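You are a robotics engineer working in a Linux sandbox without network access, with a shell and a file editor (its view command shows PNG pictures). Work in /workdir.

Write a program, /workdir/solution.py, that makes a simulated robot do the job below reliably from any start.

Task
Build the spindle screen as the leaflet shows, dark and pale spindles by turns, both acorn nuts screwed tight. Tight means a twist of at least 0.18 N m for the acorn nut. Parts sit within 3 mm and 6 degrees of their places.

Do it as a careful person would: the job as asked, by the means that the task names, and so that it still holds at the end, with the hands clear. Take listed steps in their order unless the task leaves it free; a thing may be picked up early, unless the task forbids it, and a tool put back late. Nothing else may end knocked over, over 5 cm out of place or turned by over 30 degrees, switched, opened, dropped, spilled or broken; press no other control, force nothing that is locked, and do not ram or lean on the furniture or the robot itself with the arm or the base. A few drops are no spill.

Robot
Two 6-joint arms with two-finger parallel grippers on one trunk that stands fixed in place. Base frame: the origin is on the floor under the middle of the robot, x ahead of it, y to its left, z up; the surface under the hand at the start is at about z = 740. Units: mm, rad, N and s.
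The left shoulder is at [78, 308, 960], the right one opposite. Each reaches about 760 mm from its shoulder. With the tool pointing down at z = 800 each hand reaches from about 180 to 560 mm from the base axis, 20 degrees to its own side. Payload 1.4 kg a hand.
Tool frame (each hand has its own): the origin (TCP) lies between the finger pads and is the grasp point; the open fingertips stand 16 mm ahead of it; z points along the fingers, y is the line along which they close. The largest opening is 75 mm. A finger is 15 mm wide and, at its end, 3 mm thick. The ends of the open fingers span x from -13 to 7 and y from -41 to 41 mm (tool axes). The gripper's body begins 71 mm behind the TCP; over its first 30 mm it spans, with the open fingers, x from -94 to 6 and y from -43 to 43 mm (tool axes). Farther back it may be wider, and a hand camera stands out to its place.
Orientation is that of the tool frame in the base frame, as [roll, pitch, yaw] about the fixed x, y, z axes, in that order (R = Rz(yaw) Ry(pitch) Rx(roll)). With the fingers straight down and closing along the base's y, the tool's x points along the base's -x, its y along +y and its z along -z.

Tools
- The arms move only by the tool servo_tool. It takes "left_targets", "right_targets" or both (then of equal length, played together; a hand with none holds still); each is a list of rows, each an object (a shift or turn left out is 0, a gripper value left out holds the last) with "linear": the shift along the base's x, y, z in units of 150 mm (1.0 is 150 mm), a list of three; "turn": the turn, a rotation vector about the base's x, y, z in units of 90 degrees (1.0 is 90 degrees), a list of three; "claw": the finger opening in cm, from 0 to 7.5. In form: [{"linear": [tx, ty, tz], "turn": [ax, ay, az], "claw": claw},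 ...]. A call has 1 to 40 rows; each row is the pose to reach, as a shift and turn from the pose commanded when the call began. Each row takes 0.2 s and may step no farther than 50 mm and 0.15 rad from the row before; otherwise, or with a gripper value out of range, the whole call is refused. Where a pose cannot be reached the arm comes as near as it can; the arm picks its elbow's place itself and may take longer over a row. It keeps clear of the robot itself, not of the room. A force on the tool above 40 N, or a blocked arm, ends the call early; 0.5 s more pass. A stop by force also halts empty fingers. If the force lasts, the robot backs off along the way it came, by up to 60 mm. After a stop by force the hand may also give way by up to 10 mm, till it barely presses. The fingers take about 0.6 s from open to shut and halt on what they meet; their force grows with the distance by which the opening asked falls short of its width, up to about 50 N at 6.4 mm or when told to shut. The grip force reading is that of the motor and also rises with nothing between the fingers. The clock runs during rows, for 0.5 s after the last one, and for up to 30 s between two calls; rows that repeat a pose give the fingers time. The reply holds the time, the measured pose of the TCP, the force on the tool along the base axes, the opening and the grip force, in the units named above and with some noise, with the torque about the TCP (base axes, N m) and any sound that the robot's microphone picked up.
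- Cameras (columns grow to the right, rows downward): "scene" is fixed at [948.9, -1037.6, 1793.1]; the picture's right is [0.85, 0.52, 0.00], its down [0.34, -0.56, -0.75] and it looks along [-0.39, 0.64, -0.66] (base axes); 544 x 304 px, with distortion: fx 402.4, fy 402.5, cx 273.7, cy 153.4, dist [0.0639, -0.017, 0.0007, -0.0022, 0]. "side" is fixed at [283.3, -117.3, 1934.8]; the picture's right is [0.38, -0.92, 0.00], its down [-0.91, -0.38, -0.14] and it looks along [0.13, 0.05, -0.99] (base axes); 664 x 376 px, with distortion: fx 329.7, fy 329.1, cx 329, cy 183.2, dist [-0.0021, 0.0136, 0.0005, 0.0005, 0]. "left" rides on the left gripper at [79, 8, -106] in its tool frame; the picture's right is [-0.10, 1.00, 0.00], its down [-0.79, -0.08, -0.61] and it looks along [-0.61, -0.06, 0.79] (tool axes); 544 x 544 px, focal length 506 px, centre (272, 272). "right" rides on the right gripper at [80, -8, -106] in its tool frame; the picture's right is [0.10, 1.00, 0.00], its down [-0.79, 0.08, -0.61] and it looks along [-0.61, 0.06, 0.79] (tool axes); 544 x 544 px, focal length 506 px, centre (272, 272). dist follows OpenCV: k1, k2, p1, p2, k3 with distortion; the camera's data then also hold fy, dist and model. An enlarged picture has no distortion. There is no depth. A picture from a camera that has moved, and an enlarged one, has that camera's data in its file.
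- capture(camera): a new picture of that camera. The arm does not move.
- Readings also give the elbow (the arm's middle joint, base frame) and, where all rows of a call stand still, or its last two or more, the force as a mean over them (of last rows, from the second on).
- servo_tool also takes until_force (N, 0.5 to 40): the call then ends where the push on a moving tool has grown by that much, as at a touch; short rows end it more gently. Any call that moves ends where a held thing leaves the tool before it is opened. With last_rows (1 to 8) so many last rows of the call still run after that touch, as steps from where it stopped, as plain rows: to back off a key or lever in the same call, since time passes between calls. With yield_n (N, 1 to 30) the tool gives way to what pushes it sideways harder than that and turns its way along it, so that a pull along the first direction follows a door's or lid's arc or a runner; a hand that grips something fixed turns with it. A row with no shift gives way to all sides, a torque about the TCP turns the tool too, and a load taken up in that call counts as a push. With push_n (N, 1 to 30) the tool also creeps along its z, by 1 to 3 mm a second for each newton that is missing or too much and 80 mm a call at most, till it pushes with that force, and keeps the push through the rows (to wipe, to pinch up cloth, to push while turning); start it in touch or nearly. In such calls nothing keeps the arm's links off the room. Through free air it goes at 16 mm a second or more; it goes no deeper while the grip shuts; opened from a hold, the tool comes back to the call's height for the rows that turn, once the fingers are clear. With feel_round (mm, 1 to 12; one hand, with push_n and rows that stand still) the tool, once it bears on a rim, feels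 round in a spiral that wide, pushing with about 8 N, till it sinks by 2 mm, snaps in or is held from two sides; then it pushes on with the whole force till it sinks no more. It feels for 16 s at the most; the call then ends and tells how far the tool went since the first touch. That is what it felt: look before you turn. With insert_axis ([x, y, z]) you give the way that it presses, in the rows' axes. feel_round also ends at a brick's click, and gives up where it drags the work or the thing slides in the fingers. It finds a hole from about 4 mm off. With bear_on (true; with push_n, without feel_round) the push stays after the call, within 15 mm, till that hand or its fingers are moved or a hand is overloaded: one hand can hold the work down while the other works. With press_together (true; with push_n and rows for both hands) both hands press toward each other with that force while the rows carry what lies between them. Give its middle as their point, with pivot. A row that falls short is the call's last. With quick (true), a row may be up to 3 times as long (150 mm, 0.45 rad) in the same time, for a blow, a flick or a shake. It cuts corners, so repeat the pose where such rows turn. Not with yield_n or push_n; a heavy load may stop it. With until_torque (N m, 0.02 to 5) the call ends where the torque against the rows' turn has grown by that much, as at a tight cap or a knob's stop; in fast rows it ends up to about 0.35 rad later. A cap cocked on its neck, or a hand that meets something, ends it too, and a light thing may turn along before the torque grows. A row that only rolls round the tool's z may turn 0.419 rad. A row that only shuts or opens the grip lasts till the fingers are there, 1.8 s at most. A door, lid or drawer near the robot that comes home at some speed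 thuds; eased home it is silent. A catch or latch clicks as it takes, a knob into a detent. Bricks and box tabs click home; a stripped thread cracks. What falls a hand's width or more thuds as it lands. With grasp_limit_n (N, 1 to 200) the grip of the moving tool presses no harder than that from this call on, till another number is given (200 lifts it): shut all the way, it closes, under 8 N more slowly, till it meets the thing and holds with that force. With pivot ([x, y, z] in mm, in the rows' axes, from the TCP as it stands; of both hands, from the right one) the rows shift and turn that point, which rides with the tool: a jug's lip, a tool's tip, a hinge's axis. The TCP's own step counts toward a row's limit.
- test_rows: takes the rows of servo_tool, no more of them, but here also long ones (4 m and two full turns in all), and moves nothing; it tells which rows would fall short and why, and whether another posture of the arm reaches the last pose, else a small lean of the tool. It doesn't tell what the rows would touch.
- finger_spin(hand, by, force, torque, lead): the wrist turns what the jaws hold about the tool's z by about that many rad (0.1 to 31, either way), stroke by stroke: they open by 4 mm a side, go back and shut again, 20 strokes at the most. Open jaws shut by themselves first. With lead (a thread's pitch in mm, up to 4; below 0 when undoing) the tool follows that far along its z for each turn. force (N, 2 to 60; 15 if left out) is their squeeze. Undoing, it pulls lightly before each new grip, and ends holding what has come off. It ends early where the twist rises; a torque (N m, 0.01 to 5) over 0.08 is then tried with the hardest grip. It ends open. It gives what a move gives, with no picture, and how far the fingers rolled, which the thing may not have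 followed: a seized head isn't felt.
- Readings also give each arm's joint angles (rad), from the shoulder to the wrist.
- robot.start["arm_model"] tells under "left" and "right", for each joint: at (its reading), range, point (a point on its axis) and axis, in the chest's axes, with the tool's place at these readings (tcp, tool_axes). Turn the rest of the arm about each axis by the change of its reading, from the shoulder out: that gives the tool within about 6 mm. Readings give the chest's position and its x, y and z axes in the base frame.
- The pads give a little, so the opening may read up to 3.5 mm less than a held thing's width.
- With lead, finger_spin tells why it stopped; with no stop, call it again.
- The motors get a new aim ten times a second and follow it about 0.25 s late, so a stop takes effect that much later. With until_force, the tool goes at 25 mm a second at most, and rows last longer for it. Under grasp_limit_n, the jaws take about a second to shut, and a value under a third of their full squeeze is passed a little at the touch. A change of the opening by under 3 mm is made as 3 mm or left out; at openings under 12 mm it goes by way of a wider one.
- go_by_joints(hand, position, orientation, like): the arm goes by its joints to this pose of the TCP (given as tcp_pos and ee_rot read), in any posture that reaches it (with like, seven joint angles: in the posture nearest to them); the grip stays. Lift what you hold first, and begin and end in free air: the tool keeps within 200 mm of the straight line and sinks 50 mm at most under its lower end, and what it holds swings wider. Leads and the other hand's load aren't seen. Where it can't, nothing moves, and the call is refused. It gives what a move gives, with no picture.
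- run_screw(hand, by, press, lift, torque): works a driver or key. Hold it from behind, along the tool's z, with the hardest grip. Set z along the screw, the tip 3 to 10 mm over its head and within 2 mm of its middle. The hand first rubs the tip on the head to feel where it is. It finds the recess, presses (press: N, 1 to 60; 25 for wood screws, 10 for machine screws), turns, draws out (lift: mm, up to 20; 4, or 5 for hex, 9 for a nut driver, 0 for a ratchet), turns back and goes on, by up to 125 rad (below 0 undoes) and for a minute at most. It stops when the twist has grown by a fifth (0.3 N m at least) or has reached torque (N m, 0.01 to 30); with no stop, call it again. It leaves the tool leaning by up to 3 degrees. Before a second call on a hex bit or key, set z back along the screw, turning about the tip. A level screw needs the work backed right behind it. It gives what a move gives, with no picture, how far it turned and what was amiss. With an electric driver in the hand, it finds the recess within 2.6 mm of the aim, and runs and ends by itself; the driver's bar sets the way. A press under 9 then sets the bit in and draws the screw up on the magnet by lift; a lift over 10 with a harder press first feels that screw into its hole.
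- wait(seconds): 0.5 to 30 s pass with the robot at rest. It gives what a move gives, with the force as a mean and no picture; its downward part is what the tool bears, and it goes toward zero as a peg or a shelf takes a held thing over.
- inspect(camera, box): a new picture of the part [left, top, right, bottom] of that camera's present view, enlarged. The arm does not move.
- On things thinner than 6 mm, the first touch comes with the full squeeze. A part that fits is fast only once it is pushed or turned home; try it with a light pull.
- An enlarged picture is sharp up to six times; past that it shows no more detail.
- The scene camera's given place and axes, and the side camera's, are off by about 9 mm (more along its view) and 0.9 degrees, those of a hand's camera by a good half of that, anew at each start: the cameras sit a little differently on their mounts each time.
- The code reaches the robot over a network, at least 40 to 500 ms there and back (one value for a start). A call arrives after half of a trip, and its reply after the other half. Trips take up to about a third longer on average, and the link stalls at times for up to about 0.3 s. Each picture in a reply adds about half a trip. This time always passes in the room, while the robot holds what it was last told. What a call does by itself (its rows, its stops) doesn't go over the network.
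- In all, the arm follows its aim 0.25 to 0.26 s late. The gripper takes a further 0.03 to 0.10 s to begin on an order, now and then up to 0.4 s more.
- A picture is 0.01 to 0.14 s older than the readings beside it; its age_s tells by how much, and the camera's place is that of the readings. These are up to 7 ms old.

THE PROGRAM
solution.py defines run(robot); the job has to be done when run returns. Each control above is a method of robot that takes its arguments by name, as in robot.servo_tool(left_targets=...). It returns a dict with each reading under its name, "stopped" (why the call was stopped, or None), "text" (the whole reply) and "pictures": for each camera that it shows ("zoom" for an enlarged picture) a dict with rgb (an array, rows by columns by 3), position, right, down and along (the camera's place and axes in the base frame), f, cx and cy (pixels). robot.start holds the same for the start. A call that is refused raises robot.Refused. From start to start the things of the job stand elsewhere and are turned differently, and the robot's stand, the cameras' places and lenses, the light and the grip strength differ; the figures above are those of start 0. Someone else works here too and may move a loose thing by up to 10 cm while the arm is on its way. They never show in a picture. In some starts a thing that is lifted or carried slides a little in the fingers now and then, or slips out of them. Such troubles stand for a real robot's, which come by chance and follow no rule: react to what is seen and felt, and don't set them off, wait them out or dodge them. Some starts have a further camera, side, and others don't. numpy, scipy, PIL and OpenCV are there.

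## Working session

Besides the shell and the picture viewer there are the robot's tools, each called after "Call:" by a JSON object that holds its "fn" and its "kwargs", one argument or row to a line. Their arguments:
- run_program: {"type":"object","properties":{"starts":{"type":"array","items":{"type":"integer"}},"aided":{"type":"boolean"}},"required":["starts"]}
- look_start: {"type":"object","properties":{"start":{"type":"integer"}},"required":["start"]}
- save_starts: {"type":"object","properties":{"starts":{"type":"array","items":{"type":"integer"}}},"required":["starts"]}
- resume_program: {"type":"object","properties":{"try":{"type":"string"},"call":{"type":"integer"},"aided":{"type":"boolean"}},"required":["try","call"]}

Start 0 reads:
time: 0.0
left_tcp_pos: [288.1, 420.7, 966.5]
left_ee_rot: [3.14, -0.011, -3.131]
left_wrist_force: [0.5, 0.0, -0.3]
left_moment: [-0.01, 0.02, 0.0]
left_opening: 75.0
left_gripper_force: 0.0
left_joint angles: [-0.415, 0.108, 0.0, 1.768, 1.276, 1.576, -0.405]
left_elbow: [104.1, 319.9, 1221.9]
right_tcp_pos: [341.0, -199.7, 966.8]
right_ee_rot: [3.135, 0.003, -3.133]
right_wrist_force: [-1.0, -0.9, -0.2]
right_moment: [0.01, 0.0, 0.01]
right_opening: 75.0
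right_gripper_force: 0.0
right_joint angles: [0.297, 0.255, 0.0, 1.588, 1.292, 1.564, 0.288]
right_elbow: [142.9, -275.2, 1216.1]
chest position: [0.0, 0.0, 959.9]
chest axes: [[1.0, 0.0, 0.0], [0.0, 1.0, 0.0], [0.0, 0.0, 1.0]]
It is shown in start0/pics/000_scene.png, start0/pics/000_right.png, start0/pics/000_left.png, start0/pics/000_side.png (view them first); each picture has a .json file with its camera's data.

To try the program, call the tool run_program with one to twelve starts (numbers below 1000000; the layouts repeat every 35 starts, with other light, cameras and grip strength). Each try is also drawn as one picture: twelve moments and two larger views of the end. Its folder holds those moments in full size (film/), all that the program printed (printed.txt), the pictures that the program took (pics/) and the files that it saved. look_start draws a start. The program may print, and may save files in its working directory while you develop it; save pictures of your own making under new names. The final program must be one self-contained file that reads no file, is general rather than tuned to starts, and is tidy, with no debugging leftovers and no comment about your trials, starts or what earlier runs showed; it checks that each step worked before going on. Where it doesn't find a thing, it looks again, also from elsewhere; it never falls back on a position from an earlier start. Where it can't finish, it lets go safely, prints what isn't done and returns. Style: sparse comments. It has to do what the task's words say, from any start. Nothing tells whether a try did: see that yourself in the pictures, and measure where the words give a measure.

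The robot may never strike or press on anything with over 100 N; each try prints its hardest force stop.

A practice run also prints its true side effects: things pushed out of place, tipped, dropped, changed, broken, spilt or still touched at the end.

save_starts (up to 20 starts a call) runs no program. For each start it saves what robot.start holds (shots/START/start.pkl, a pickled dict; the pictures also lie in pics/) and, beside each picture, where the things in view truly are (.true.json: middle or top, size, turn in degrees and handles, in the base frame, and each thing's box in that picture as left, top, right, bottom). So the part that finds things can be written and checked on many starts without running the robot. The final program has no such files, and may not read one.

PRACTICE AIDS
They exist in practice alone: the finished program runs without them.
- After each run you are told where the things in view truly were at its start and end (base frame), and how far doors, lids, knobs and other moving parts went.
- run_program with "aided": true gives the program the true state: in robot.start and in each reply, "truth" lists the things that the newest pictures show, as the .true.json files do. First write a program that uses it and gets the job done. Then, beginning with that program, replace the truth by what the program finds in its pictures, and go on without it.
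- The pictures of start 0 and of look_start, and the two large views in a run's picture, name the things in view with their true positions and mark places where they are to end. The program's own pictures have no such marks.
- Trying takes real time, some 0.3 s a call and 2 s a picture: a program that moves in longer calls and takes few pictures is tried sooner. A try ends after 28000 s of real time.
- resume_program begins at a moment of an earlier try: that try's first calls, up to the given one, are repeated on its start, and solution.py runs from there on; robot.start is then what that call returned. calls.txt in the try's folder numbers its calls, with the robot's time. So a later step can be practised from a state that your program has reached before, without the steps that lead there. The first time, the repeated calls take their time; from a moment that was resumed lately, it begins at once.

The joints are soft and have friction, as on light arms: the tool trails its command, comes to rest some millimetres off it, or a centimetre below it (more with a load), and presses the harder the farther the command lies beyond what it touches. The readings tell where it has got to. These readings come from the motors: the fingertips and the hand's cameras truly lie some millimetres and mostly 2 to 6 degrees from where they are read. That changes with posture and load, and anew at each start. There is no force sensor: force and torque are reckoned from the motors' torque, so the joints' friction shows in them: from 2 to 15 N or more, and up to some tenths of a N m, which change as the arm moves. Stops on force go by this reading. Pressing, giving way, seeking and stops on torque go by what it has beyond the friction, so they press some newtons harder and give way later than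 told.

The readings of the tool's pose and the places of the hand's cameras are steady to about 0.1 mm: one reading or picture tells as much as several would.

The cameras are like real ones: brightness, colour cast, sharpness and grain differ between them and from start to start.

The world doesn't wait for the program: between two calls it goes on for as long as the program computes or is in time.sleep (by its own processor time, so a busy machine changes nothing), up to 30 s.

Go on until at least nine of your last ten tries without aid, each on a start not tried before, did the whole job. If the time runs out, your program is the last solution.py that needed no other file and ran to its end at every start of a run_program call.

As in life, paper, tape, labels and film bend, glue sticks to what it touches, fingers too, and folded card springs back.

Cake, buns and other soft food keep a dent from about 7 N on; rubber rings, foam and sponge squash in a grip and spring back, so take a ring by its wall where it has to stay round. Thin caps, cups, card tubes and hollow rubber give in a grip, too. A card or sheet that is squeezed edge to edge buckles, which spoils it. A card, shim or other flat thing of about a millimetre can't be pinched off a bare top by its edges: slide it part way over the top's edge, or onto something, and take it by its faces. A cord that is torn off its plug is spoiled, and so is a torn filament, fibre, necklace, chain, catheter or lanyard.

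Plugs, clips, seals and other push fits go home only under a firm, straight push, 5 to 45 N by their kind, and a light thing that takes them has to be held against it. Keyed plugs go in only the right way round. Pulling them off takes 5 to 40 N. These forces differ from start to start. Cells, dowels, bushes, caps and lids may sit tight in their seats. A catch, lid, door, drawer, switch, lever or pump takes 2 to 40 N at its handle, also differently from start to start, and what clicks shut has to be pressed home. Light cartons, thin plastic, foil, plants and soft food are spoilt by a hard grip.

```bash
cd /workdir; ls -laR . | head -50; cat start0/pics/*.json; nproc; free -g; python3 -V
```

```text
.:
total 16
drwxr-xr-x  4 agent agent 4096 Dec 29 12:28 .
drwxr-xr-x 22 root  root  4096 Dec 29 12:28 ..
drwxr-xr-x  2 agent agent 4096 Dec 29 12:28 pics
drwxr-xr-x  3 agent agent 4096 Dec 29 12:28 start0

./pics:
total 8
drwxr-xr-x 2 agent agent 4096 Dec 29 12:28 .
drwxr-xr-x 4 agent agent 4096 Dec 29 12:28 ..

./start0:
total 12
drwxr-xr-x 3 agent agent 4096 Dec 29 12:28 .
drwxr-xr-x 4 agent agent 4096 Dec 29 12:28 ..
drwxr-xr-x 2 agent agent 4096 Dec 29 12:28 pics

./start0/pics:
total 1448
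drwxr-xr-x 2 agent agent   4096 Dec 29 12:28 .
drwxr-xr-x 3 agent agent   4096 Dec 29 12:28 ..
-rw-r--r-- 1 agent agent    194 Jan  1  1970 000_left.json
-rw-r--r-- 1 agent agent 426376 Jan  1  1970 000_left.png
-rw-r--r-- 1 agent agent    195 Jan  1  1970 000_right.json
-rw-r--r-- 1 agent agent 427134 Jan  1  1970 000_right.png
-rw-r--r-- 1 agent agent    274 Jan  1  1970 000_scene.json
-rw-r--r-- 1 agent agent 260707 Jan  1  1970 000_scene.png
-rw-r--r-- 1 agent agent    275 Jan  1  1970 000_side.json
-rw-r--r-- 1 agent agent 332720 Jan  1  1970 000_side.png
{"position": [210.5, 427.2, 1073.8], "right": [0.0847, 0.9964, 0.0001], "down": [0.7948, -0.0677, 0.6031], "along": [0.601, -0.051, -0.7977], "f": 506.4, "cx": 272.0, "cy": 272.0, "age_s": 0.03}{"position": [260.2, -209.3, 1072.5], "right": [-0.1087, 0.994, 0.008], "down": [0.7838, 0.0808, 0.6158], "along": [0.6115, 0.0732, -0.7878], "f": 506.4, "cx": 272.0, "cy": 272.0, "age_s": 0.016}{"position": [948.9, -1037.6, 1793.1], "right": [0.8539, 0.5205, 0.0], "down": [0.3431, -0.5629, -0.7519], "along": [-0.3914, 0.642, -0.6593], "f": 402.4, "cx": 273.7, "cy": 153.4, "fy": 402.5, "dist": [0.0639, -0.017, 0.0007, -0.0022, 0], "model": "radial", "age_s": 0.076}{"position": [283.3, -117.3, 1934.8], "right": [0.3822, -0.9241, 0.0], "down": [-0.9145, -0.3783, -0.1436], "along": [0.1327, 0.0549, -0.9896], "f": 329.7, "cx": 329.0, "cy": 183.2, "fy": 329.1, "dist": [-0.0021, 0.0136, 0.0005, 0.0005, 0], "model": "radial", "age_s": 0.074}2
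               total        used        free      shared  buff/cache   available
Mem:               3           0           3           0           0           3
Swap:              0           0           0
Python 3.13.15
```

View /workdir/start0/pics/000_scene.png

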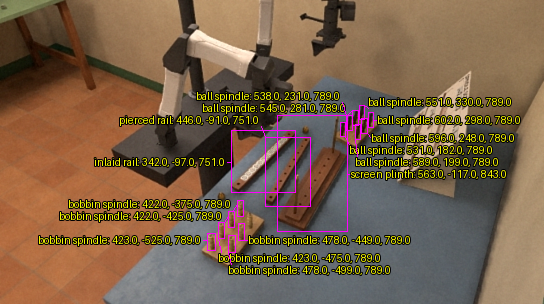

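View /workdir/start0/pics/000_right.png

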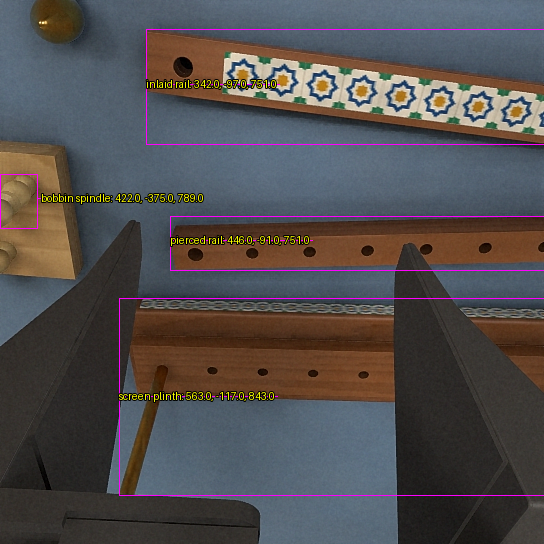

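View /workdir/start0/pics/000_left.png

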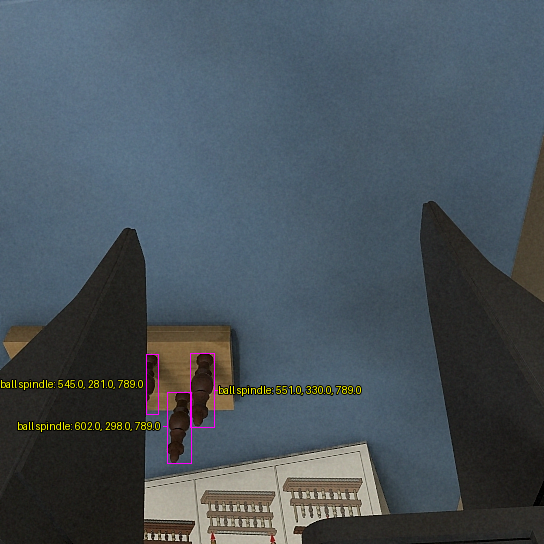

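View /workdir/start0/pics/000_side.png

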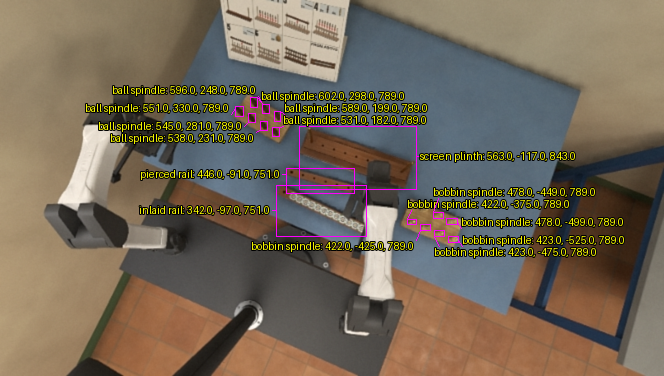

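Call:
{"fn": "save_starts", "kwargs": {
  "starts": [0,1,2,3,4,5,6,7,8,9,10,11,12,13,14,15,16,17,18,19]
}}

```text
shots/0: start.pkl, pics/000_scene.true.json, pics/000_right.true.json, pics/000_left.true.json, pics/000_side.true.json
shots/1: start.pkl, pics/000_scene.true.json, pics/000_right.true.json, pics/000_left.true.json, pics/000_side.true.json
shots/2: start.pkl, pics/000_scene.true.json, pics/000_right.true.json, pics/000_left.true.json, pics/000_side.true.json
shots/3: start.pkl, pics/000_scene.true.json, pics/000_right.true.json, pics/000_left.true.json, pics/000_side.true.json
shots/4: start.pkl, pics/000_scene.true.json, pics/000_right.true.json, pics/000_left.true.json, pics/000_side.true.json
shots/5: start.pkl, pics/000_scene.true.json, pics/000_right.true.json, pics/000_left.true.json, pics/000_side.true.json
shots/6: start.pkl, pics/000_scene.true.json, pics/000_right.true.json, pics/000_left.true.json, pics/000_side.true.json
shots/7: start.pkl, pics/000_scene.true.json, pics/000_right.true.json, pics/000_left.true.json, pics/000_side.true.json
shots/8: start.pkl, pics/000_scene.true.json, pics/000_right.true.json, pics/000_left.true.json, pics/000_side.true.json
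shots/9: start.pkl, pics/000_scene.true.json, pics/000_right.true.json, pics/000_left.true.json, pics/000_side.true.json
shots/10: start.pkl, pics/000_scene.true.json, pics/000_right.true.json, pics/000_left.true.json, pics/000_side.true.json
shots/11: start.pkl, pics/000_scene.true.json, pics/000_right.true.json, pics/000_left.true.json, pics/000_side.true.json
shots/12: start.pkl, pics/000_scene.true.json, pics/000_right.true.json, pics/000_left.true.json, pics/000_side.true.json
shots/13: start.pkl, pics/000_scene.true.json, pics/000_right.true.json, pics/000_left.true.json, pics/000_side.true.json
shots/14: start.pkl, pics/000_scene.true.json, pics/000_right.true.json, pics/000_left.true.json, pics/000_side.true.json
shots/15: start.pkl, pics/000_scene.true.json, pics/000_right.true.json, pics/000_left.true.json, pics/000_side.true.json
shots/16: start.pkl, pics/000_scene.true.json, pics/000_right.true.json, pics/000_left.true.json, pics/000_side.true.json
shots/17: start.pkl, pics/000_scene.true.json, pics/000_right.true.json, pics/000_left.true.json, pics/000_side.true.json
shots/18: start.pkl, pics/000_scene.true.json, pics/000_right.true.json, pics/000_left.true.json, pics/000_side.true.json
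shots/19: start.pkl, pics/000_scene.true.json, pics/000_right.true.json, pics/000_left.true.json, pics/000_side.true.json
```

```bash
cd /workdir; ls -R shots | head -30; cat shots/0/pics/*scene*.true.json | head -150
```

```text
shots:
0
1
10
11
12
13
14
15
16
17
18
19
2
3
4
5
6
7
8
9

shots/0:
pics
start.pkl

shots/0/pics:
000_left.json
000_left.png
000_left.true.json
{"time_s": 0.0, "things": [{"name": "screen plinth", "centre": [563.0, -117.0, 843.0], "size": [400.0, 100.0, 207.0], "yaw": -86.0, "tilt": 0, "foot_top_z": [740.0, 947.0], "box": [277, 115, 347, 231]}, {"name": "bobbin spindle", "centre": [422.0, -375.0, 789.0], "size": [16.0, 16.0, 78.0], "yaw": -90.0, "tilt": 0, "foot_top_z": [750.0, 828.0], "box": [237, 200, 243, 216]}, {"name": "ball spindle", "centre": [545.0, 281.0, 789.0], "size": [17.0, 17.0, 78.0], "yaw": -98.0, "tilt": 0, "foot_top_z": [750.0, 828.0], "box": [352, 110, 358, 125]}, {"name": "bobbin spindle", "centre": [422.0, -425.0, 789.0], "size": [16.0, 16.0, 78.0], "yaw": -90.0, "tilt": 0, "foot_top_z": [750.0, 828.0], "box": [228, 211, 234, 227]}, {"name": "ball spindle", "centre": [551.0, 330.0, 789.0], "size": [17.0, 17.0, 78.0], "yaw": -98.0, "tilt": 0, "foot_top_z": [750.0, 828.0], "box": [359, 105, 364, 119]}, {"name": "ball spindle", "centre": [538.0, 231.0, 789.0], "size": [17.0, 17.0, 78.0], "yaw": -98.0, "tilt": 0, "foot_top_z": [750.0, 828.0], "box": [346, 115, 352, 130]}, {"name": "bobbin spindle", "centre": [423.0, -475.0, 789.0], "size": [16.0, 16.0, 78.0], "yaw": -90.0, "tilt": 0, "foot_top_z": [750.0, 828.0], "box": [218, 222, 224, 238]}, {"name": "ball spindle", "centre": [531.0, 182.0, 789.0], "size": [17.0, 17.0, 78.0], "yaw": -98.0, "tilt": 0, "foot_top_z": [750.0, 828.0], "box": [340, 122, 345, 136]}, {"name": "bobbin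 spindle", "centre": [423.0, -525.0, 789.0], "size": [16.0, 16.0, 78.0], "yaw": -90.0, "tilt": 0, "foot_top_z": [750.0, 828.0], "box": [207, 233, 215, 250]}, {"name": "ball spindle", "centre": [602.0, 298.0, 789.0], "size": [17.0, 17.0, 78.0], "yaw": -98.0, "tilt": 0, "foot_top_z": [750.0, 828.0], "box": [368, 112, 373, 127]}, {"name": "ball spindle", "centre": [596.0, 248.0, 789.0], "size": [17.0, 17.0, 78.0], "yaw": -98.0, "tilt": 0, "foot_top_z": [750.0, 828.0], "box": [361, 118, 367, 133]}, {"name": "bobbin spindle", "centre": [478.0, -449.0, 789.0], "size": [16.0, 16.0, 78.0], "yaw": -90.0, "tilt": 0, "foot_top_z": [750.0, 828.0], "box": [238, 223, 244, 240]}, {"name": "ball spindle", "centre": [589.0, 199.0, 789.0], "size": [17.0, 17.0, 78.0], "yaw": -98.0, "tilt": 0, "foot_top_z": [750.0, 828.0], "box": [355, 124, 360, 139]}, {"name": "bobbin spindle", "centre": [478.0, -499.0, 789.0], "size": [16.0, 16.0, 78.0], "yaw": -90.0, "tilt": 0, "foot_top_z": [750.0, 828.0], "box": [228, 235, 235, 252]}, {"name": "pierced rail", "centre": [446.0, -91.0, 751.0], "size": [370.0, 26.0, 22.0], "yaw": -83.0, "tilt": 0, "foot_top_z": [740.0, 762.0], "box": [265, 137, 310, 206]}, {"name": "inlaid rail", "centre": [342.0, -97.0, 751.0], "size": [380.0, 34.0, 22.0], "yaw": -92.0, "tilt": 0, "foot_top_z": [740.0, 762.0], "box": [231, 130, 295, 192]}]}
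```

Call:
{"fn": "save_starts", "kwargs": {
  "starts": [20,21,22,23,24,25,26,27,28,29,30,31,32,33,34]
}}

```text
shots/20: start.pkl, pics/000_scene.true.json, pics/000_right.true.json, pics/000_left.true.json, pics/000_side.true.json
shots/21: start.pkl, pics/000_scene.true.json, pics/000_right.true.json, pics/000_left.true.json, pics/000_side.true.json
shots/22: start.pkl, pics/000_scene.true.json, pics/000_right.true.json, pics/000_left.true.json, pics/000_side.true.json
shots/23: start.pkl, pics/000_scene.true.json, pics/000_right.true.json, pics/000_left.true.json, pics/000_side.true.json
shots/24: start.pkl, pics/000_scene.true.json, pics/000_right.true.json, pics/000_left.true.json, pics/000_side.true.json
shots/25: start.pkl, pics/000_scene.true.json, pics/000_right.true.json, pics/000_left.true.json, pics/000_side.true.json
shots/26: start.pkl, pics/000_scene.true.json, pics/000_right.true.json, pics/000_left.true.json, pics/000_side.true.json
shots/27: start.pkl, pics/000_scene.true.json, pics/000_right.true.json, pics/000_left.true.json, pics/000_side.true.json
shots/28: start.pkl, pics/000_scene.true.json, pics/000_right.true.json, pics/000_left.true.json, pics/000_side.true.json
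shots/29: start.pkl, pics/000_scene.true.json, pics/000_right.true.json, pics/000_left.true.json, pics/000_side.true.json
shots/30: start.pkl, pics/000_scene.true.json, pics/000_right.true.json, pics/000_left.true.json, pics/000_side.true.json
shots/31: start.pkl, pics/000_scene.true.json, pics/000_right.true.json, pics/000_left.true.json, pics/000_side.true.json
shots/32: start.pkl, pics/000_scene.true.json, pics/000_right.true.json, pics/000_left.true.json, pics/000_side.true.json
shots/33: start.pkl, pics/000_scene.true.json, pics/000_right.true.json, pics/000_left.true.json, pics/000_side.true.json
shots/34: start.pkl, pics/000_scene.true.json, pics/000_right.true.json, pics/000_left.true.json, pics/000_side.true.json
```

```bash
cd /workdir; cat > /tmp/a.py <<'E'
import pickle, json, glob
s=pickle.load(open('shots/0/start.pkl','rb'))
for k,v in s.items():
    if k=='pictures':
        for c,p in v.items(): print(c,{a:(b if a!='rgb' else b.shape) for a,b in p.items()})
    else: print(k,':',v)
names=set()
for i in range(35):
    th={}
    for f in glob.glob(f'shots/{i}/pics/*.true.json'):
        for t in json.load(open(f))['things']:
            th[(t['name'],tuple(t['centre']))]=t
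            names.add(t['name'])
    s=pickle.load(open(f'shots/{i}/start.pkl','rb'))
    print(i, list(s['pictures']), s['left_tcp_pos'], s['right_tcp_pos'], s['chest position'])
    import numpy as np
    for n in sorted({k[0] for k in th}):
        ts=[t for k,t in th.items() if k[0]==n]
        print('   ',n,len(ts),np.mean([t['centre'] for t in ts],0).round(),ts[0]['yaw'],ts[0]['size'],ts[0]['foot_top_z'])
print(names)
E
python3 /tmp/a.py
```

```text
stopped : None
text : time: 0.0
left_tcp_pos: [288.1, 420.7, 966.5]
left_ee_rot: [3.14, -0.011, -3.131]
left_wrist_force: [0.5, 0.0, -0.3]
left_moment: [-0.01, 0.02, 0.0]
left_opening: 75.0
left_gripper_force: 0.0
left_joint angles: [-0.415, 0.108, 0.0, 1.768, 1.276, 1.576, -0.405]
left_elbow: [104.1, 319.9, 1221.9]
right_tcp_pos: [341.0, -199.7, 966.8]
right_ee_rot: [3.135, 0.003, -3.133]
right_wrist_force: [-1.0, -0.9, -0.2]
right_moment: [0.01, 0.0, 0.01]
right_opening: 75.0
right_gripper_force: 0.0
right_joint angles: [0.297, 0.255, 0.0, 1.588, 1.292, 1.564, 0.288]
right_elbow: [142.9, -275.2, 1216.1]
chest position: [0.0, 0.0, 959.9]
chest axes: [[1.0, 0.0, 0.0], [0.0, 1.0, 0.0], [0.0, 0.0, 1.0]]
time : 0.0
left_tcp_pos : [288.1, 420.7, 966.5]
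left_ee_rot : [3.14, -0.011, -3.131]
left_wrist_force : [0.5, 0.0, -0.3]
left_moment : [-0.01, 0.02, 0.0]
left_opening : 75.0
left_gripper_force : 0.0
left_joint angles : [-0.415, 0.108, 0.0, 1.768, 1.276, 1.576, -0.405]
left_elbow : [104.1, 319.9, 1221.9]
right_tcp_pos : [341.0, -199.7, 966.8]
right_ee_rot : [3.135, 0.003, -3.133]
right_wrist_force : [-1.0, -0.9, -0.2]
right_moment : [0.01, 0.0, 0.01]
right_opening : 75.0
right_gripper_force : 0.0
right_joint angles : [0.297, 0.255, 0.0, 1.588, 1.292, 1.564, 0.288]
right_elbow : [142.9, -275.2, 1216.1]
chest position : [0.0, 0.0, 959.9]
chest axes : [[1.0, 0.0, 0.0], [0.0, 1.0, 0.0], [0.0, 0.0, 1.0]]
scene {'position': array([  948.9, -1037.6,  1793.1]), 'right': array([0.8539, 0.5205, 0.    ]), 'down': array([ 0.3431, -0.5629, -0.7519]), 'along': array([-0.3914,  0.642 , -0.6593]), 'f': 402.4, 'cx': 273.7, 'cy': 153.4, 'fy': 402.5, 'dist': array([ 0.0639, -0.017 ,  0.0007, -0.0022,  0.    ]), 'model': 'radial', 'age_s': 0.076, 'rgb': (304, 544, 3)}
right {'position': array([ 260.2, -209.3, 1072.5]), 'right': array([-0.1087,  0.994 ,  0.008 ]), 'down': array([0.7838, 0.0808, 0.6158]), 'along': array([ 0.6115,  0.0732, -0.7878]), 'f': 506.4, 'cx': 272.0, 'cy': 272.0, 'age_s': 0.016, 'rgb': (544, 544, 3)}
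left {'position': array([ 210.5,  427.2, 1073.8]), 'right': array([8.470e-02, 9.964e-01, 1.000e-04]), 'down': array([ 0.7948, -0.0677,  0.6031]), 'along': array([ 0.601 , -0.051 , -0.7977]), 'f': 506.4, 'cx': 272.0, 'cy': 272.0, 'age_s': 0.03, 'rgb': (544, 544, 3)}
side {'position': array([ 283.3, -117.3, 1934.8]), 'right': array([ 0.3822, -0.9241,  0.    ]), 'down': array([-0.9145, -0.3783, -0.1436]), 'along': array([ 0.1327,  0.0549, -0.9896]), 'f': 329.7, 'cx': 329.0, 'cy': 183.2, 'fy': 329.1, 'dist': array([-0.0021,  0.0136,  0.0005,  0.0005,  0.    ]), 'model': 'radial', 'age_s': 0.074, 'rgb': (376, 664, 3)}
arm_model : {'left': {'at': [-0.41521, 0.10821, 0.0, 1.76749, 1.27514, 1.57568, -0.40474], 'range': [[-2.58309, 3.01942], [-1.53589, 2.05949], [0.0, 0.0], [0.03491, 3.05433], [-1.53589, 1.53589], [0.03491, 3.10669], [-2.05949, 2.05949]], 'point': [[60.0, 300.0, -40.9], [78.3, 308.0, 0.0], [78.3, 308.0, 0.0], [104.4, 319.5, 262.5], [334.7, 421.1, 246.1], [370.2, 436.8, 171.8], [333.7, 420.8, 136.9]], 'axis': [[0.0, 0.0, -1.0], [-0.4034, 0.915, 0.0], [0.0, 0.0, 0.0], [-0.4034, 0.915, 0.0], [-0.4034, 0.915, 0.0], [0.915, 0.4034, -0.0093], [0.0105, -0.0008, 0.9999]], 'slides': [False, False, False, False, False, False, False], 'tcp': [288.3, 420.5, 6.3], 'tool_axes': [[-0.9999, -0.0104, 0.0105], [-0.0104, 0.9999, 0.0009], [-0.0105, 0.0008, -0.9999]]}, 'right': {'at': [0.2974, 0.25447, 0.0, 1.5886, 1.29207, 1.56451, 0.2885], 'range': [[-2.58309, 3.01942], [-1.53589, 2.05949], [0.0, 0.0], [0.03491, 3.05433], [-1.53589, 1.53589], [0.03491, 3.10669], [-2.05949, 2.05949]], 'point': [[60.0, -300.0, -40.9], [79.1, -294.1, 0.0], [79.1, -294.1, 0.0], [142.6, -274.6, 255.5], [383.7, -200.8, 247.4], [421.9, -189.1, 173.7], [384.3, -200.4, 138.1]], 'axis': [[0.0, 0.0, 1.0], [-0.293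, 0.9561, 0.0], [0.0, 0.0, 0.0], [-0.293, 0.9561, 0.0], [-0.293, 0.9561, 0.0], [-0.9561, -0.293, -0.0064], [0.0043, 0.0079, -1.0]], 'slides': [False, False, False, False, False, False, False], 'tcp': [340.9, -199.7, 6.9], 'tool_axes': [[-1.0, -0.0088, -0.0043], [-0.0089, 0.9999, 0.0078], [0.0043, 0.0079, -1.0]]}}
0 ['scene', 'right', 'left', 'side'] [288.1, 420.7, 966.5] [341.0, -199.7, 966.8] [0.0, 0.0, 959.9]
    ball spindle 7 [565. 253. 789.] -98.0 [17.0, 17.0, 78.0] [750.0, 828.0]
    bobbin spindle 6 [ 441. -458.  789.] -90.0 [16.0, 16.0, 78.0] [750.0, 828.0]
    inlaid rail 1 [342. -97. 751.] -92.0 [380.0, 34.0, 22.0] [740.0, 762.0]
    pierced rail 1 [446. -91. 751.] -83.0 [370.0, 26.0, 22.0] [740.0, 762.0]
    screen plinth 1 [ 563. -117.  843.] -86.0 [400.0, 100.0, 207.0] [740.0, 947.0]
1 ['scene', 'right', 'left', 'side'] [274.1, 441.2, 966.2] [334.6, -210.0, 967.9] [-0.3, 0.1, 960.0]
    ball spindle 7 [548. 255. 789.] -106.0 [17.0, 17.0, 78.0] [750.0, 828.0]
    bobbin spindle 6 [ 428. -340.  789.] -83.0 [16.0, 16.0, 78.0] [750.0, 828.0]
    inlaid rail 1 [336. -10. 751.] -87.0 [380.0, 34.0, 22.0] [740.0, 762.0]
    pierced rail 1 [398.  74. 751.] -88.0 [370.0, 26.0, 22.0] [740.0, 762.0]
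    screen plinth 1 [601. -79. 843.] 93.0 [400.0, 100.0, 207.0] [740.0, 947.0]
2 ['scene', 'right', 'left', 'side'] [262.5, 457.9, 988.6] [256.7, -462.2, 1007.0] [0.1, -0.0, 960.0]
    ball spindle 7 [540. 350. 789.] -71.0 [17.0, 17.0, 78.0] [750.0, 828.0]
    bobbin spindle 6 [ 478. -392.  789.] -112.0 [16.0, 16.0, 78.0] [750.0, 828.0]
    inlaid rail 1 [347.  50. 751.] -89.0 [380.0, 34.0, 22.0] [740.0, 762.0]
    pierced rail 1 [437. -11. 751.] -91.0 [370.0, 26.0, 22.0] [740.0, 762.0]
    screen plinth 1 [566.  10. 843.] -96.0 [400.0, 100.0, 207.0] [740.0, 947.0]
3 ['scene', 'right', 'left', 'side'] [340.7, 202.6, 966.7] [285.5, -418.0, 966.5] [-0.0, 0.0, 959.9]
    ball spindle 7 [471. 471. 789.] -73.0 [17.0, 17.0, 78.0] [750.0, 828.0]
    bobbin spindle 6 [ 459. -305.  789.] -51.0 [16.0, 16.0, 78.0] [750.0, 828.0]
    inlaid rail 1 [265. 122. 751.] -96.0 [380.0, 34.0, 22.0] [740.0, 762.0]
    pierced rail 1 [343. 102. 751.] -87.0 [370.0, 26.0, 22.0] [740.0, 762.0]
    screen plinth 1 [488.  99. 843.] -95.0 [400.0, 100.0, 207.0] [740.0, 947.0]
4 ['scene', 'right', 'left', 'side'] [310.0, 245.8, 966.5] [268.6, -60.6, 966.5] [-0.1, 0.1, 960.0]
    ball spindle 7 [495. 420. 789.] -85.0 [17.0, 17.0, 78.0] [750.0, 828.0]
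    bobbin spindle 6 [ 346. -246.  789.] -64.0 [16.0, 16.0, 78.0] [750.0, 828.0]
    inlaid rail 1 [294. 149. 751.] -90.0 [380.0, 34.0, 22.0] [740.0, 762.0]
    pierced rail 1 [355. 165. 751.] -90.0 [370.0, 26.0, 22.0] [740.0, 762.0]
    screen plinth 1 [444.  98. 843.] -91.0 [400.0, 100.0, 207.0] [740.0, 947.0]
5 ['scene', 'right', 'left', 'side'] [260.3, 460.3, 965.8] [259.0, -460.1, 1001.4] [-0.1, -0.0, 960.1]
    ball spindle 7 [544. 375. 789.] -76.0 [17.0, 17.0, 78.0] [750.0, 828.0]
    bobbin spindle 6 [ 535. -389.  789.] -75.0 [16.0, 16.0, 78.0] [750.0, 828.0]
    inlaid rail 1 [342.  58. 751.] -89.0 [380.0, 34.0, 22.0] [740.0, 762.0]
    pierced rail 1 [439.  40. 751.] -88.0 [370.0, 26.0, 22.0] [740.0, 762.0]
    screen plinth 1 [583.  -4. 843.] -97.0 [400.0, 100.0, 207.0] [740.0, 947.0]
6 ['scene', 'right', 'left', 'side'] [304.2, 138.1, 968.3] [299.3, -148.4, 967.9] [0.0, -0.0, 959.9]
    ball spindle 7 [358. 357. 789.] -65.0 [17.0, 17.0, 78.0] [750.0, 828.0]
    bobbin spindle 6 [ 440. -363.  789.] -102.0 [16.0, 16.0, 78.0] [750.0, 828.0]
    inlaid rail 1 [223.  93. 751.] -87.0 [380.0, 34.0, 22.0] [740.0, 762.0]
    pierced rail 1 [ 301. -116.  751.] -88.0 [370.0, 26.0, 22.0] [740.0, 762.0]
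    screen plinth 1 [425.   3. 843.] 85.0 [400.0, 100.0, 207.0] [740.0, 947.0]
7 ['scene', 'right', 'left', 'side'] [235.9, 493.8, 965.5] [260.0, -82.1, 1020.8] [0.1, 0.1, 960.1]
    ball spindle 7 [567. 436. 789.] -84.0 [17.0, 17.0, 78.0] [750.0, 828.0]
    bobbin spindle 6 [ 436. -295.  789.] -69.0 [16.0, 16.0, 78.0] [750.0, 828.0]
    inlaid rail 1 [288.  84. 751.] -92.0 [380.0, 34.0, 22.0] [740.0, 762.0]
    pierced rail 1 [375.  80. 751.] -89.0 [370.0, 26.0, 22.0] [740.0, 762.0]
    screen plinth 1 [534.  81. 843.] -101.0 [400.0, 100.0, 207.0] [740.0, 947.0]
8 ['scene', 'right', 'left', 'side'] [272.6, 448.5, 997.4] [247.4, -474.4, 987.5] [-0.2, 0.0, 960.0]
    ball spindle 7 [541. 331. 789.] -107.0 [17.0, 17.0, 78.0] [750.0, 828.0]
    bobbin spindle 6 [ 520. -416.  789.] -123.0 [16.0, 16.0, 78.0] [750.0, 828.0]
    inlaid rail 1 [342. -70. 751.] -96.0 [380.0, 34.0, 22.0] [740.0, 762.0]
    pierced rail 1 [430. -79. 751.] 87.0 [370.0, 26.0, 22.0] [740.0, 762.0]
    screen plinth 1 [600. -35. 843.] 77.0 [400.0, 100.0, 207.0] [740.0, 947.0]
9 ['scene', 'right', 'left', 'side'] [257.9, 462.1, 963.6] [259.9, -456.8, 1001.2] [0.1, -0.0, 960.1]
    ball spindle 7 [489. 376. 789.] -84.0 [17.0, 17.0, 78.0] [750.0, 828.0]
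    bobbin spindle 6 [ 510. -375.  789.] -111.0 [16.0, 16.0, 78.0] [750.0, 828.0]
    inlaid rail 1 [274.   8. 751.] -91.0 [380.0, 34.0, 22.0] [740.0, 762.0]
    pierced rail 1 [346. -85. 751.] -86.0 [370.0, 26.0, 22.0] [740.0, 762.0]
    screen plinth 1 [505.   3. 843.] -99.0 [400.0, 100.0, 207.0] [740.0, 947.0]
10 ['scene', 'right', 'left', 'side'] [287.8, 415.9, 966.6] [318.5, -233.8, 995.2] [0.1, 0.1, 959.9]
    ball spindle 7 [446. 258. 789.] -83.0 [17.0, 17.0, 78.0] [750.0, 828.0]
    bobbin spindle 6 [ 533. -489.  789.] -123.0 [16.0, 16.0, 78.0] [750.0, 828.0]
    inlaid rail 1 [ 303. -103.  751.] -102.0 [380.0, 34.0, 22.0] [740.0, 762.0]
    pierced rail 1 [413. -73. 751.] -91.0 [370.0, 26.0, 22.0] [740.0, 762.0]
    screen plinth 1 [550. -94. 843.] -84.0 [400.0, 100.0, 207.0] [740.0, 947.0]
11 ['scene', 'right', 'left', 'side'] [303.6, 138.4, 967.9] [301.4, -144.4, 1028.7] [0.0, -0.2, 960.0]
    ball spindle 7 [403. 335. 789.] -106.0 [17.0, 17.0, 78.0] [750.0, 828.0]
    bobbin spindle 6 [ 488. -374.  789.] -102.0 [16.0, 16.0, 78.0] [750.0, 828.0]
    inlaid rail 1 [180. -16. 751.] 93.0 [380.0, 34.0, 22.0] [740.0, 762.0]
    pierced rail 1 [279. -60. 751.] -78.0 [370.0, 26.0, 22.0] [740.0, 762.0]
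    screen plinth 1 [509. -23. 843.] -92.0 [400.0, 100.0, 207.0] [740.0, 947.0]
12 ['scene', 'right', 'left', 'side'] [270.0, 441.4, 963.3] [245.0, -475.9, 965.5] [-0.1, -0.2, 960.0]
    ball spindle 7 [380. 334. 789.] -67.0 [17.0, 17.0, 78.0] [750.0, 828.0]
    bobbin spindle 6 [ 459. -421.  789.] -90.0 [16.0, 16.0, 78.0] [750.0, 828.0]
    inlaid rail 1 [288. -70. 751.] -88.0 [380.0, 34.0, 22.0] [740.0, 762.0]
    pierced rail 1 [346. -68. 751.] -90.0 [370.0, 26.0, 22.0] [740.0, 762.0]
    screen plinth 1 [470. -32. 843.] -86.0 [400.0, 100.0, 207.0] [740.0, 947.0]
13 ['scene', 'right', 'left', 'side'] [275.3, 444.2, 990.4] [335.4, -208.6, 967.3] [-0.0, -0.1, 960.0]
    ball spindle 7 [560. 336. 789.] -99.0 [17.0, 17.0, 78.0] [750.0, 828.0]
    bobbin spindle 6 [ 513. -438.  789.] -84.0 [16.0, 16.0, 78.0] [750.0, 828.0]
    inlaid rail 1 [282. -44. 751.] -85.0 [380.0, 34.0, 22.0] [740.0, 762.0]
    pierced rail 1 [407. -12. 751.] -89.0 [370.0, 26.0, 22.0] [740.0, 762.0]
    screen plinth 1 [539. -57. 843.] -96.0 [400.0, 100.0, 207.0] [740.0, 947.0]
14 ['scene', 'right', 'left', 'side'] [318.3, 100.8, 967.0] [296.2, -154.2, 1020.7] [0.1, -0.0, 960.0]
    ball spindle 7 [514. 287. 789.] -122.0 [17.0, 17.0, 78.0] [750.0, 828.0]
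    bobbin spindle 6 [ 532. -388.  789.] -51.0 [16.0, 16.0, 78.0] [750.0, 828.0]
    inlaid rail 1 [293. -93. 751.] -76.0 [380.0, 34.0, 22.0] [740.0, 762.0]
    pierced rail 1 [386.  15. 751.] -90.0 [370.0, 26.0, 22.0] [740.0, 762.0]
    screen plinth 1 [508. -48. 843.] -97.0 [400.0, 100.0, 207.0] [740.0, 947.0]
15 ['scene', 'right', 'left', 'side'] [252.3, 471.0, 1010.1] [267.5, -451.1, 993.1] [0.0, 0.2, 960.2]
    ball spindle 7 [538. 266. 789.] -94.0 [17.0, 17.0, 78.0] [750.0, 828.0]
    bobbin spindle 6 [ 540. -263.  789.] -103.0 [16.0, 16.0, 78.0] [750.0, 828.0]
    inlaid rail 1 [286.  71. 751.] -88.0 [380.0, 34.0, 22.0] [740.0, 762.0]
    pierced rail 1 [229.  80. 751.] -91.0 [370.0, 26.0, 22.0] [740.0, 762.0]
    screen plinth 1 [605.  77. 843.] 178.0 [400.0, 100.0, 207.0] [740.0, 947.0]
16 ['scene', 'right', 'left', 'side'] [310.2, 125.2, 968.3] [252.2, -471.6, 966.4] [-0.2, 0.0, 960.0]
    ball spindle 7 [394. 253. 789.] -99.0 [17.0, 17.0, 78.0] [750.0, 828.0]
    bobbin spindle 6 [ 505. -345.  789.] -69.0 [16.0, 16.0, 78.0] [750.0, 828.0]
    inlaid rail 1 [ 222. -281.  751.] -101.0 [380.0, 34.0, 22.0] [740.0, 762.0]
    pierced rail 1 [209. 161. 751.] 90.0 [370.0, 26.0, 22.0] [740.0, 762.0]
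    screen plinth 1 [543.   7. 843.] -172.0 [400.0, 100.0, 207.0] [740.0, 947.0]
17 ['scene', 'right', 'left', 'side'] [275.8, 188.8, 1024.7] [290.4, -409.7, 965.7] [-0.2, -0.0, 960.2]
    ball spindle 7 [444. 488. 789.] -113.0 [17.0, 17.0, 78.0] [750.0, 828.0]
    bobbin spindle 6 [ 425. -290.  789.] -61.0 [16.0, 16.0, 78.0] [750.0, 828.0]
    inlaid rail 1 [213.  88. 751.] 90.0 [380.0, 34.0, 22.0] [740.0, 762.0]
    pierced rail 1 [282.  33. 751.] -86.0 [370.0, 26.0, 22.0] [740.0, 762.0]
    screen plinth 1 [447. 110. 843.] 96.0 [400.0, 100.0, 207.0] [740.0, 947.0]
18 ['scene', 'right', 'left', 'side'] [263.3, 454.7, 965.9] [255.8, -466.5, 986.8] [-0.0, 0.2, 959.9]
    ball spindle 7 [553. 340. 789.] -118.0 [17.0, 17.0, 78.0] [750.0, 828.0]
    bobbin spindle 6 [ 553. -375.  789.] -68.0 [16.0, 16.0, 78.0] [750.0, 828.0]
    inlaid rail 1 [321.  -1. 751.] 98.0 [380.0, 34.0, 22.0] [740.0, 762.0]
    pierced rail 1 [428. -22. 751.] 98.0 [370.0, 26.0, 22.0] [740.0, 762.0]
    screen plinth 1 [587. -20. 843.] -84.0 [400.0, 100.0, 207.0] [740.0, 947.0]
19 ['scene', 'right', 'left', 'side'] [314.7, 111.9, 968.3] [256.5, -462.6, 1023.2] [-0.0, -0.1, 959.9]
    ball spindle 7 [474. 348. 789.] -115.0 [17.0, 17.0, 78.0] [750.0, 828.0]
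    bobbin spindle 6 [ 496. -379.  789.] -128.0 [16.0, 16.0, 78.0] [750.0, 828.0]
    inlaid rail 1 [199.   3. 751.] 97.0 [380.0, 34.0, 22.0] [740.0, 762.0]
    pierced rail 1 [313.  78. 751.] 92.0 [370.0, 26.0, 22.0] [740.0, 762.0]
    screen plinth 1 [471.   9. 843.] 99.0 [400.0, 100.0, 207.0] [740.0, 947.0]
20 ['scene', 'right', 'left', 'side'] [277.5, 431.3, 964.1] [236.7, -490.3, 967.1] [0.1, 0.3, 959.9]
    ball spindle 7 [441. 273. 789.] -76.0 [17.0, 17.0, 78.0] [750.0, 828.0]
    bobbin spindle 6 [ 488. -426.  789.] -108.0 [16.0, 16.0, 78.0] [750.0, 828.0]
    inlaid rail 1 [313.  23. 751.] -93.0 [380.0, 34.0, 22.0] [740.0, 762.0]
    pierced rail 1 [ 409. -104.  751.] -88.0 [370.0, 26.0, 22.0] [740.0, 762.0]
    screen plinth 1 [550. -55. 843.] -94.0 [400.0, 100.0, 207.0] [740.0, 947.0]
21 ['scene', 'right', 'left', 'side'] [316.3, 108.0, 967.3] [351.2, -180.6, 967.0] [-0.0, -0.1, 959.9]
    ball spindle 7 [411. 371. 789.] -69.0 [17.0, 17.0, 78.0] [750.0, 828.0]
    bobbin spindle 6 [ 546. -374.  789.] -106.0 [16.0, 16.0, 78.0] [750.0, 828.0]
    inlaid rail 1 [289.  54. 751.] -88.0 [380.0, 34.0, 22.0] [740.0, 762.0]
    pierced rail 1 [421.  17. 751.] -85.0 [370.0, 26.0, 22.0] [740.0, 762.0]
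    screen plinth 1 [546. -17. 843.] -97.0 [400.0, 100.0, 207.0] [740.0, 947.0]
22 ['scene', 'right', 'left', 'side'] [288.4, 417.1, 964.1] [309.8, -245.0, 987.7] [0.1, 0.1, 959.9]
    ball spindle 7 [593. 247. 789.] -77.0 [17.0, 17.0, 78.0] [750.0, 828.0]
    bobbin spindle 6 [ 476. -484.  789.] -99.0 [16.0, 16.0, 78.0] [750.0, 828.0]
    inlaid rail 1 [376. -99. 751.] 91.0 [380.0, 34.0, 22.0] [740.0, 762.0]
    pierced rail 1 [438. -80. 751.] -91.0 [370.0, 26.0, 22.0] [740.0, 762.0]
    screen plinth 1 [ 588. -119.  843.] -105.0 [400.0, 100.0, 207.0] [740.0, 947.0]
23 ['scene', 'right', 'left', 'side'] [365.5, 244.7, 966.8] [312.5, -121.2, 967.0] [-0.1, 0.0, 959.8]
    ball spindle 7 [547. 434. 789.] -70.0 [17.0, 17.0, 78.0] [750.0, 828.0]
    bobbin spindle 6 [ 426. -308.  789.] -83.0 [16.0, 16.0, 78.0] [750.0, 828.0]
    inlaid rail 1 [351.  75. 751.] 91.0 [380.0, 34.0, 22.0] [740.0, 762.0]
    pierced rail 1 [425. 106. 751.] -89.0 [370.0, 26.0, 22.0] [740.0, 762.0]
    screen plinth 1 [587.  57. 843.] -76.0 [400.0, 100.0, 207.0] [740.0, 947.0]
24 ['scene', 'right', 'left', 'side'] [357.8, 288.0, 967.8] [295.7, -400.3, 966.0] [-0.0, -0.1, 960.0]
    ball spindle 7 [389. 437. 789.] -93.0 [17.0, 17.0, 78.0] [750.0, 828.0]
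    bobbin spindle 6 [ 409. -256.  789.] -86.0 [16.0, 16.0, 78.0] [750.0, 828.0]
    inlaid rail 1 [254.  47. 751.] -81.0 [380.0, 34.0, 22.0] [740.0, 762.0]
    pierced rail 1 [345.  79. 751.] -95.0 [370.0, 26.0, 22.0] [740.0, 762.0]
    screen plinth 1 [537. 196. 843.] -91.0 [400.0, 100.0, 207.0] [740.0, 947.0]
25 ['scene', 'right', 'left', 'side'] [279.2, 428.2, 964.3] [350.0, -183.0, 967.0] [-0.1, 0.1, 959.9]
    ball spindle 7 [529. 271. 789.] -91.0 [17.0, 17.0, 78.0] [750.0, 828.0]
    bobbin spindle 6 [ 551. -448.  789.] -83.0 [16.0, 16.0, 78.0] [750.0, 828.0]
    inlaid rail 1 [ 341. -136.  751.] -91.0 [380.0, 34.0, 22.0] [740.0, 762.0]
    pierced rail 1 [395. -50. 751.] -90.0 [370.0, 26.0, 22.0] [740.0, 762.0]
    screen plinth 1 [497. -68. 843.] -83.0 [400.0, 100.0, 207.0] [740.0, 947.0]
26 ['scene', 'right', 'left', 'side'] [299.1, 153.1, 987.0] [258.3, -92.0, 1010.4] [0.1, 0.1, 960.0]
    ball spindle 7 [438. 401. 789.] -81.0 [17.0, 17.0, 78.0] [750.0, 828.0]
    bobbin spindle 6 [ 353. -318.  789.] -77.0 [16.0, 16.0, 78.0] [750.0, 828.0]
    inlaid rail 1 [185.  19. 751.] -88.0 [380.0, 34.0, 22.0] [740.0, 762.0]
    pierced rail 1 [270. 119. 751.] -92.0 [370.0, 26.0, 22.0] [740.0, 762.0]
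    screen plinth 1 [418.  65. 843.] -82.0 [400.0, 100.0, 207.0] [740.0, 947.0]
27 ['scene', 'right', 'left', 'side'] [337.9, 207.0, 967.9] [287.9, -417.9, 965.9] [0.1, 0.0, 959.8]
    ball spindle 7 [370. 452. 789.] -82.0 [17.0, 17.0, 78.0] [750.0, 828.0]
    bobbin spindle 6 [ 524. -289.  789.] -71.0 [16.0, 16.0, 78.0] [750.0, 828.0]
    inlaid rail 1 [322.  98. 751.] -98.0 [380.0, 34.0, 22.0] [740.0, 762.0]
    pierced rail 1 [451.  39. 751.] -80.0 [370.0, 26.0, 22.0] [740.0, 762.0]
    screen plinth 1 [581. 129. 843.] 89.0 [400.0, 100.0, 207.0] [740.0, 947.0]
28 ['scene', 'right', 'left', 'side'] [285.0, 420.1, 968.1] [228.7, -499.5, 1024.0] [-0.1, 0.0, 959.9]
    ball spindle 7 [529. 254. 789.] -101.0 [17.0, 17.0, 78.0] [750.0, 828.0]
    bobbin spindle 6 [ 532. -456.  789.] -83.0 [16.0, 16.0, 78.0] [750.0, 828.0]
    inlaid rail 1 [328. -75. 751.] -93.0 [380.0, 34.0, 22.0] [740.0, 762.0]
    pierced rail 1 [ 405. -117.  751.] -91.0 [370.0, 26.0, 22.0] [740.0, 762.0]
    screen plinth 1 [ 509. -104.  843.] -94.0 [400.0, 100.0, 207.0] [740.0, 947.0]
29 ['scene', 'right', 'left', 'side'] [313.6, 116.2, 968.2] [256.4, -471.6, 967.7] [0.1, 0.0, 959.9]
    ball spindle 7 [482. 336. 789.] -94.0 [17.0, 17.0, 78.0] [750.0, 828.0]
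    bobbin spindle 6 [ 540. -371.  789.] -84.0 [16.0, 16.0, 78.0] [750.0, 828.0]
    inlaid rail 1 [ 358. -108.  751.] 97.0 [380.0, 34.0, 22.0] [740.0, 762.0]
    pierced rail 1 [ 433. -101.  751.] -90.0 [370.0, 26.0, 22.0] [740.0, 762.0]
    screen plinth 1 [594. -29. 843.] -80.0 [400.0, 100.0, 207.0] [740.0, 947.0]
30 ['scene', 'right', 'left', 'side'] [281.8, 424.1, 966.3] [232.8, -496.7, 992.2] [0.0, 0.2, 960.2]
    ball spindle 7 [484. 252. 789.] -97.0 [17.0, 17.0, 78.0] [750.0, 828.0]
    bobbin spindle 6 [ 520. -434.  789.] -93.0 [16.0, 16.0, 78.0] [750.0, 828.0]
    inlaid rail 1 [ 294. -294.  751.] -92.0 [380.0, 34.0, 22.0] [740.0, 762.0]
    pierced rail 1 [ 409. -144.  751.] -92.0 [370.0, 26.0, 22.0] [740.0, 762.0]
    screen plinth 1 [558. -91. 843.] 98.0 [400.0, 100.0, 207.0] [740.0, 947.0]
31 ['scene', 'right', 'left', 'side'] [342.7, 197.3, 966.8] [276.9, -436.8, 965.9] [0.0, -0.1, 960.1]
    ball spindle 7 [466. 397. 789.] -102.0 [17.0, 17.0, 78.0] [750.0, 828.0]
    bobbin spindle 6 [ 504. -286.  789.] -87.0 [16.0, 16.0, 78.0] [750.0, 828.0]
    inlaid rail 1 [351.  64. 751.] -87.0 [380.0, 34.0, 22.0] [740.0, 762.0]
    pierced rail 1 [421.  44. 751.] -92.0 [370.0, 26.0, 22.0] [740.0, 762.0]
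    screen plinth 1 [567.  64. 843.] -82.0 [400.0, 100.0, 207.0] [740.0, 947.0]
32 ['scene', 'right', 'left', 'side'] [322.0, 89.1, 967.4] [350.5, -186.5, 967.2] [-0.1, 0.0, 960.0]
    ball spindle 7 [446. 260. 789.] -86.0 [17.0, 17.0, 78.0] [750.0, 828.0]
    bobbin spindle 6 [ 467. -437.  789.] -87.0 [16.0, 16.0, 78.0] [750.0, 828.0]
    inlaid rail 1 [ 245. -158.  751.] -93.0 [380.0, 34.0, 22.0] [740.0, 762.0]
    pierced rail 1 [ 352. -115.  751.] -92.0 [370.0, 26.0, 22.0] [740.0, 762.0]
    screen plinth 1 [462. -84. 843.] -94.0 [400.0, 100.0, 207.0] [740.0, 947.0]
33 ['scene', 'right', 'left', 'side'] [253.6, 465.8, 1000.8] [312.2, -122.1, 968.1] [-0.0, -0.1, 960.1]
    ball spindle 7 [525. 345. 789.] -58.0 [17.0, 17.0, 78.0] [750.0, 828.0]
    bobbin spindle 6 [ 450. -294.  789.] -97.0 [16.0, 16.0, 78.0] [750.0, 828.0]
    inlaid rail 1 [354.  56. 751.] -86.0 [380.0, 34.0, 22.0] [740.0, 762.0]
    pierced rail 1 [465.  35. 751.] -77.0 [370.0, 26.0, 22.0] [740.0, 762.0]
    screen plinth 1 [627.  -6. 843.] -90.0 [400.0, 100.0, 207.0] [740.0, 947.0]
34 ['scene', 'right', 'left', 'side'] [281.7, 425.4, 962.2] [359.6, -259.6, 966.9] [0.0, 0.1, 960.0]
    ball spindle 7 [465. 268. 789.] -87.0 [17.0, 17.0, 78.0] [750.0, 828.0]
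    bobbin spindle 6 [ 478. -450.  789.] -88.0 [16.0, 16.0, 78.0] [750.0, 828.0]
    inlaid rail 1 [351. -61. 751.] -91.0 [380.0, 34.0, 22.0] [740.0, 762.0]
    pierced rail 1 [ 430. -134.  751.] -97.0 [370.0, 26.0, 22.0] [740.0, 762.0]
    screen plinth 1 [585. -79. 843.] -84.0 [400.0, 100.0, 207.0] [740.0, 947.0]
{'pierced rail', 'ball spindle', 'screen plinth', 'inlaid rail', 'bobbin spindle'}
```

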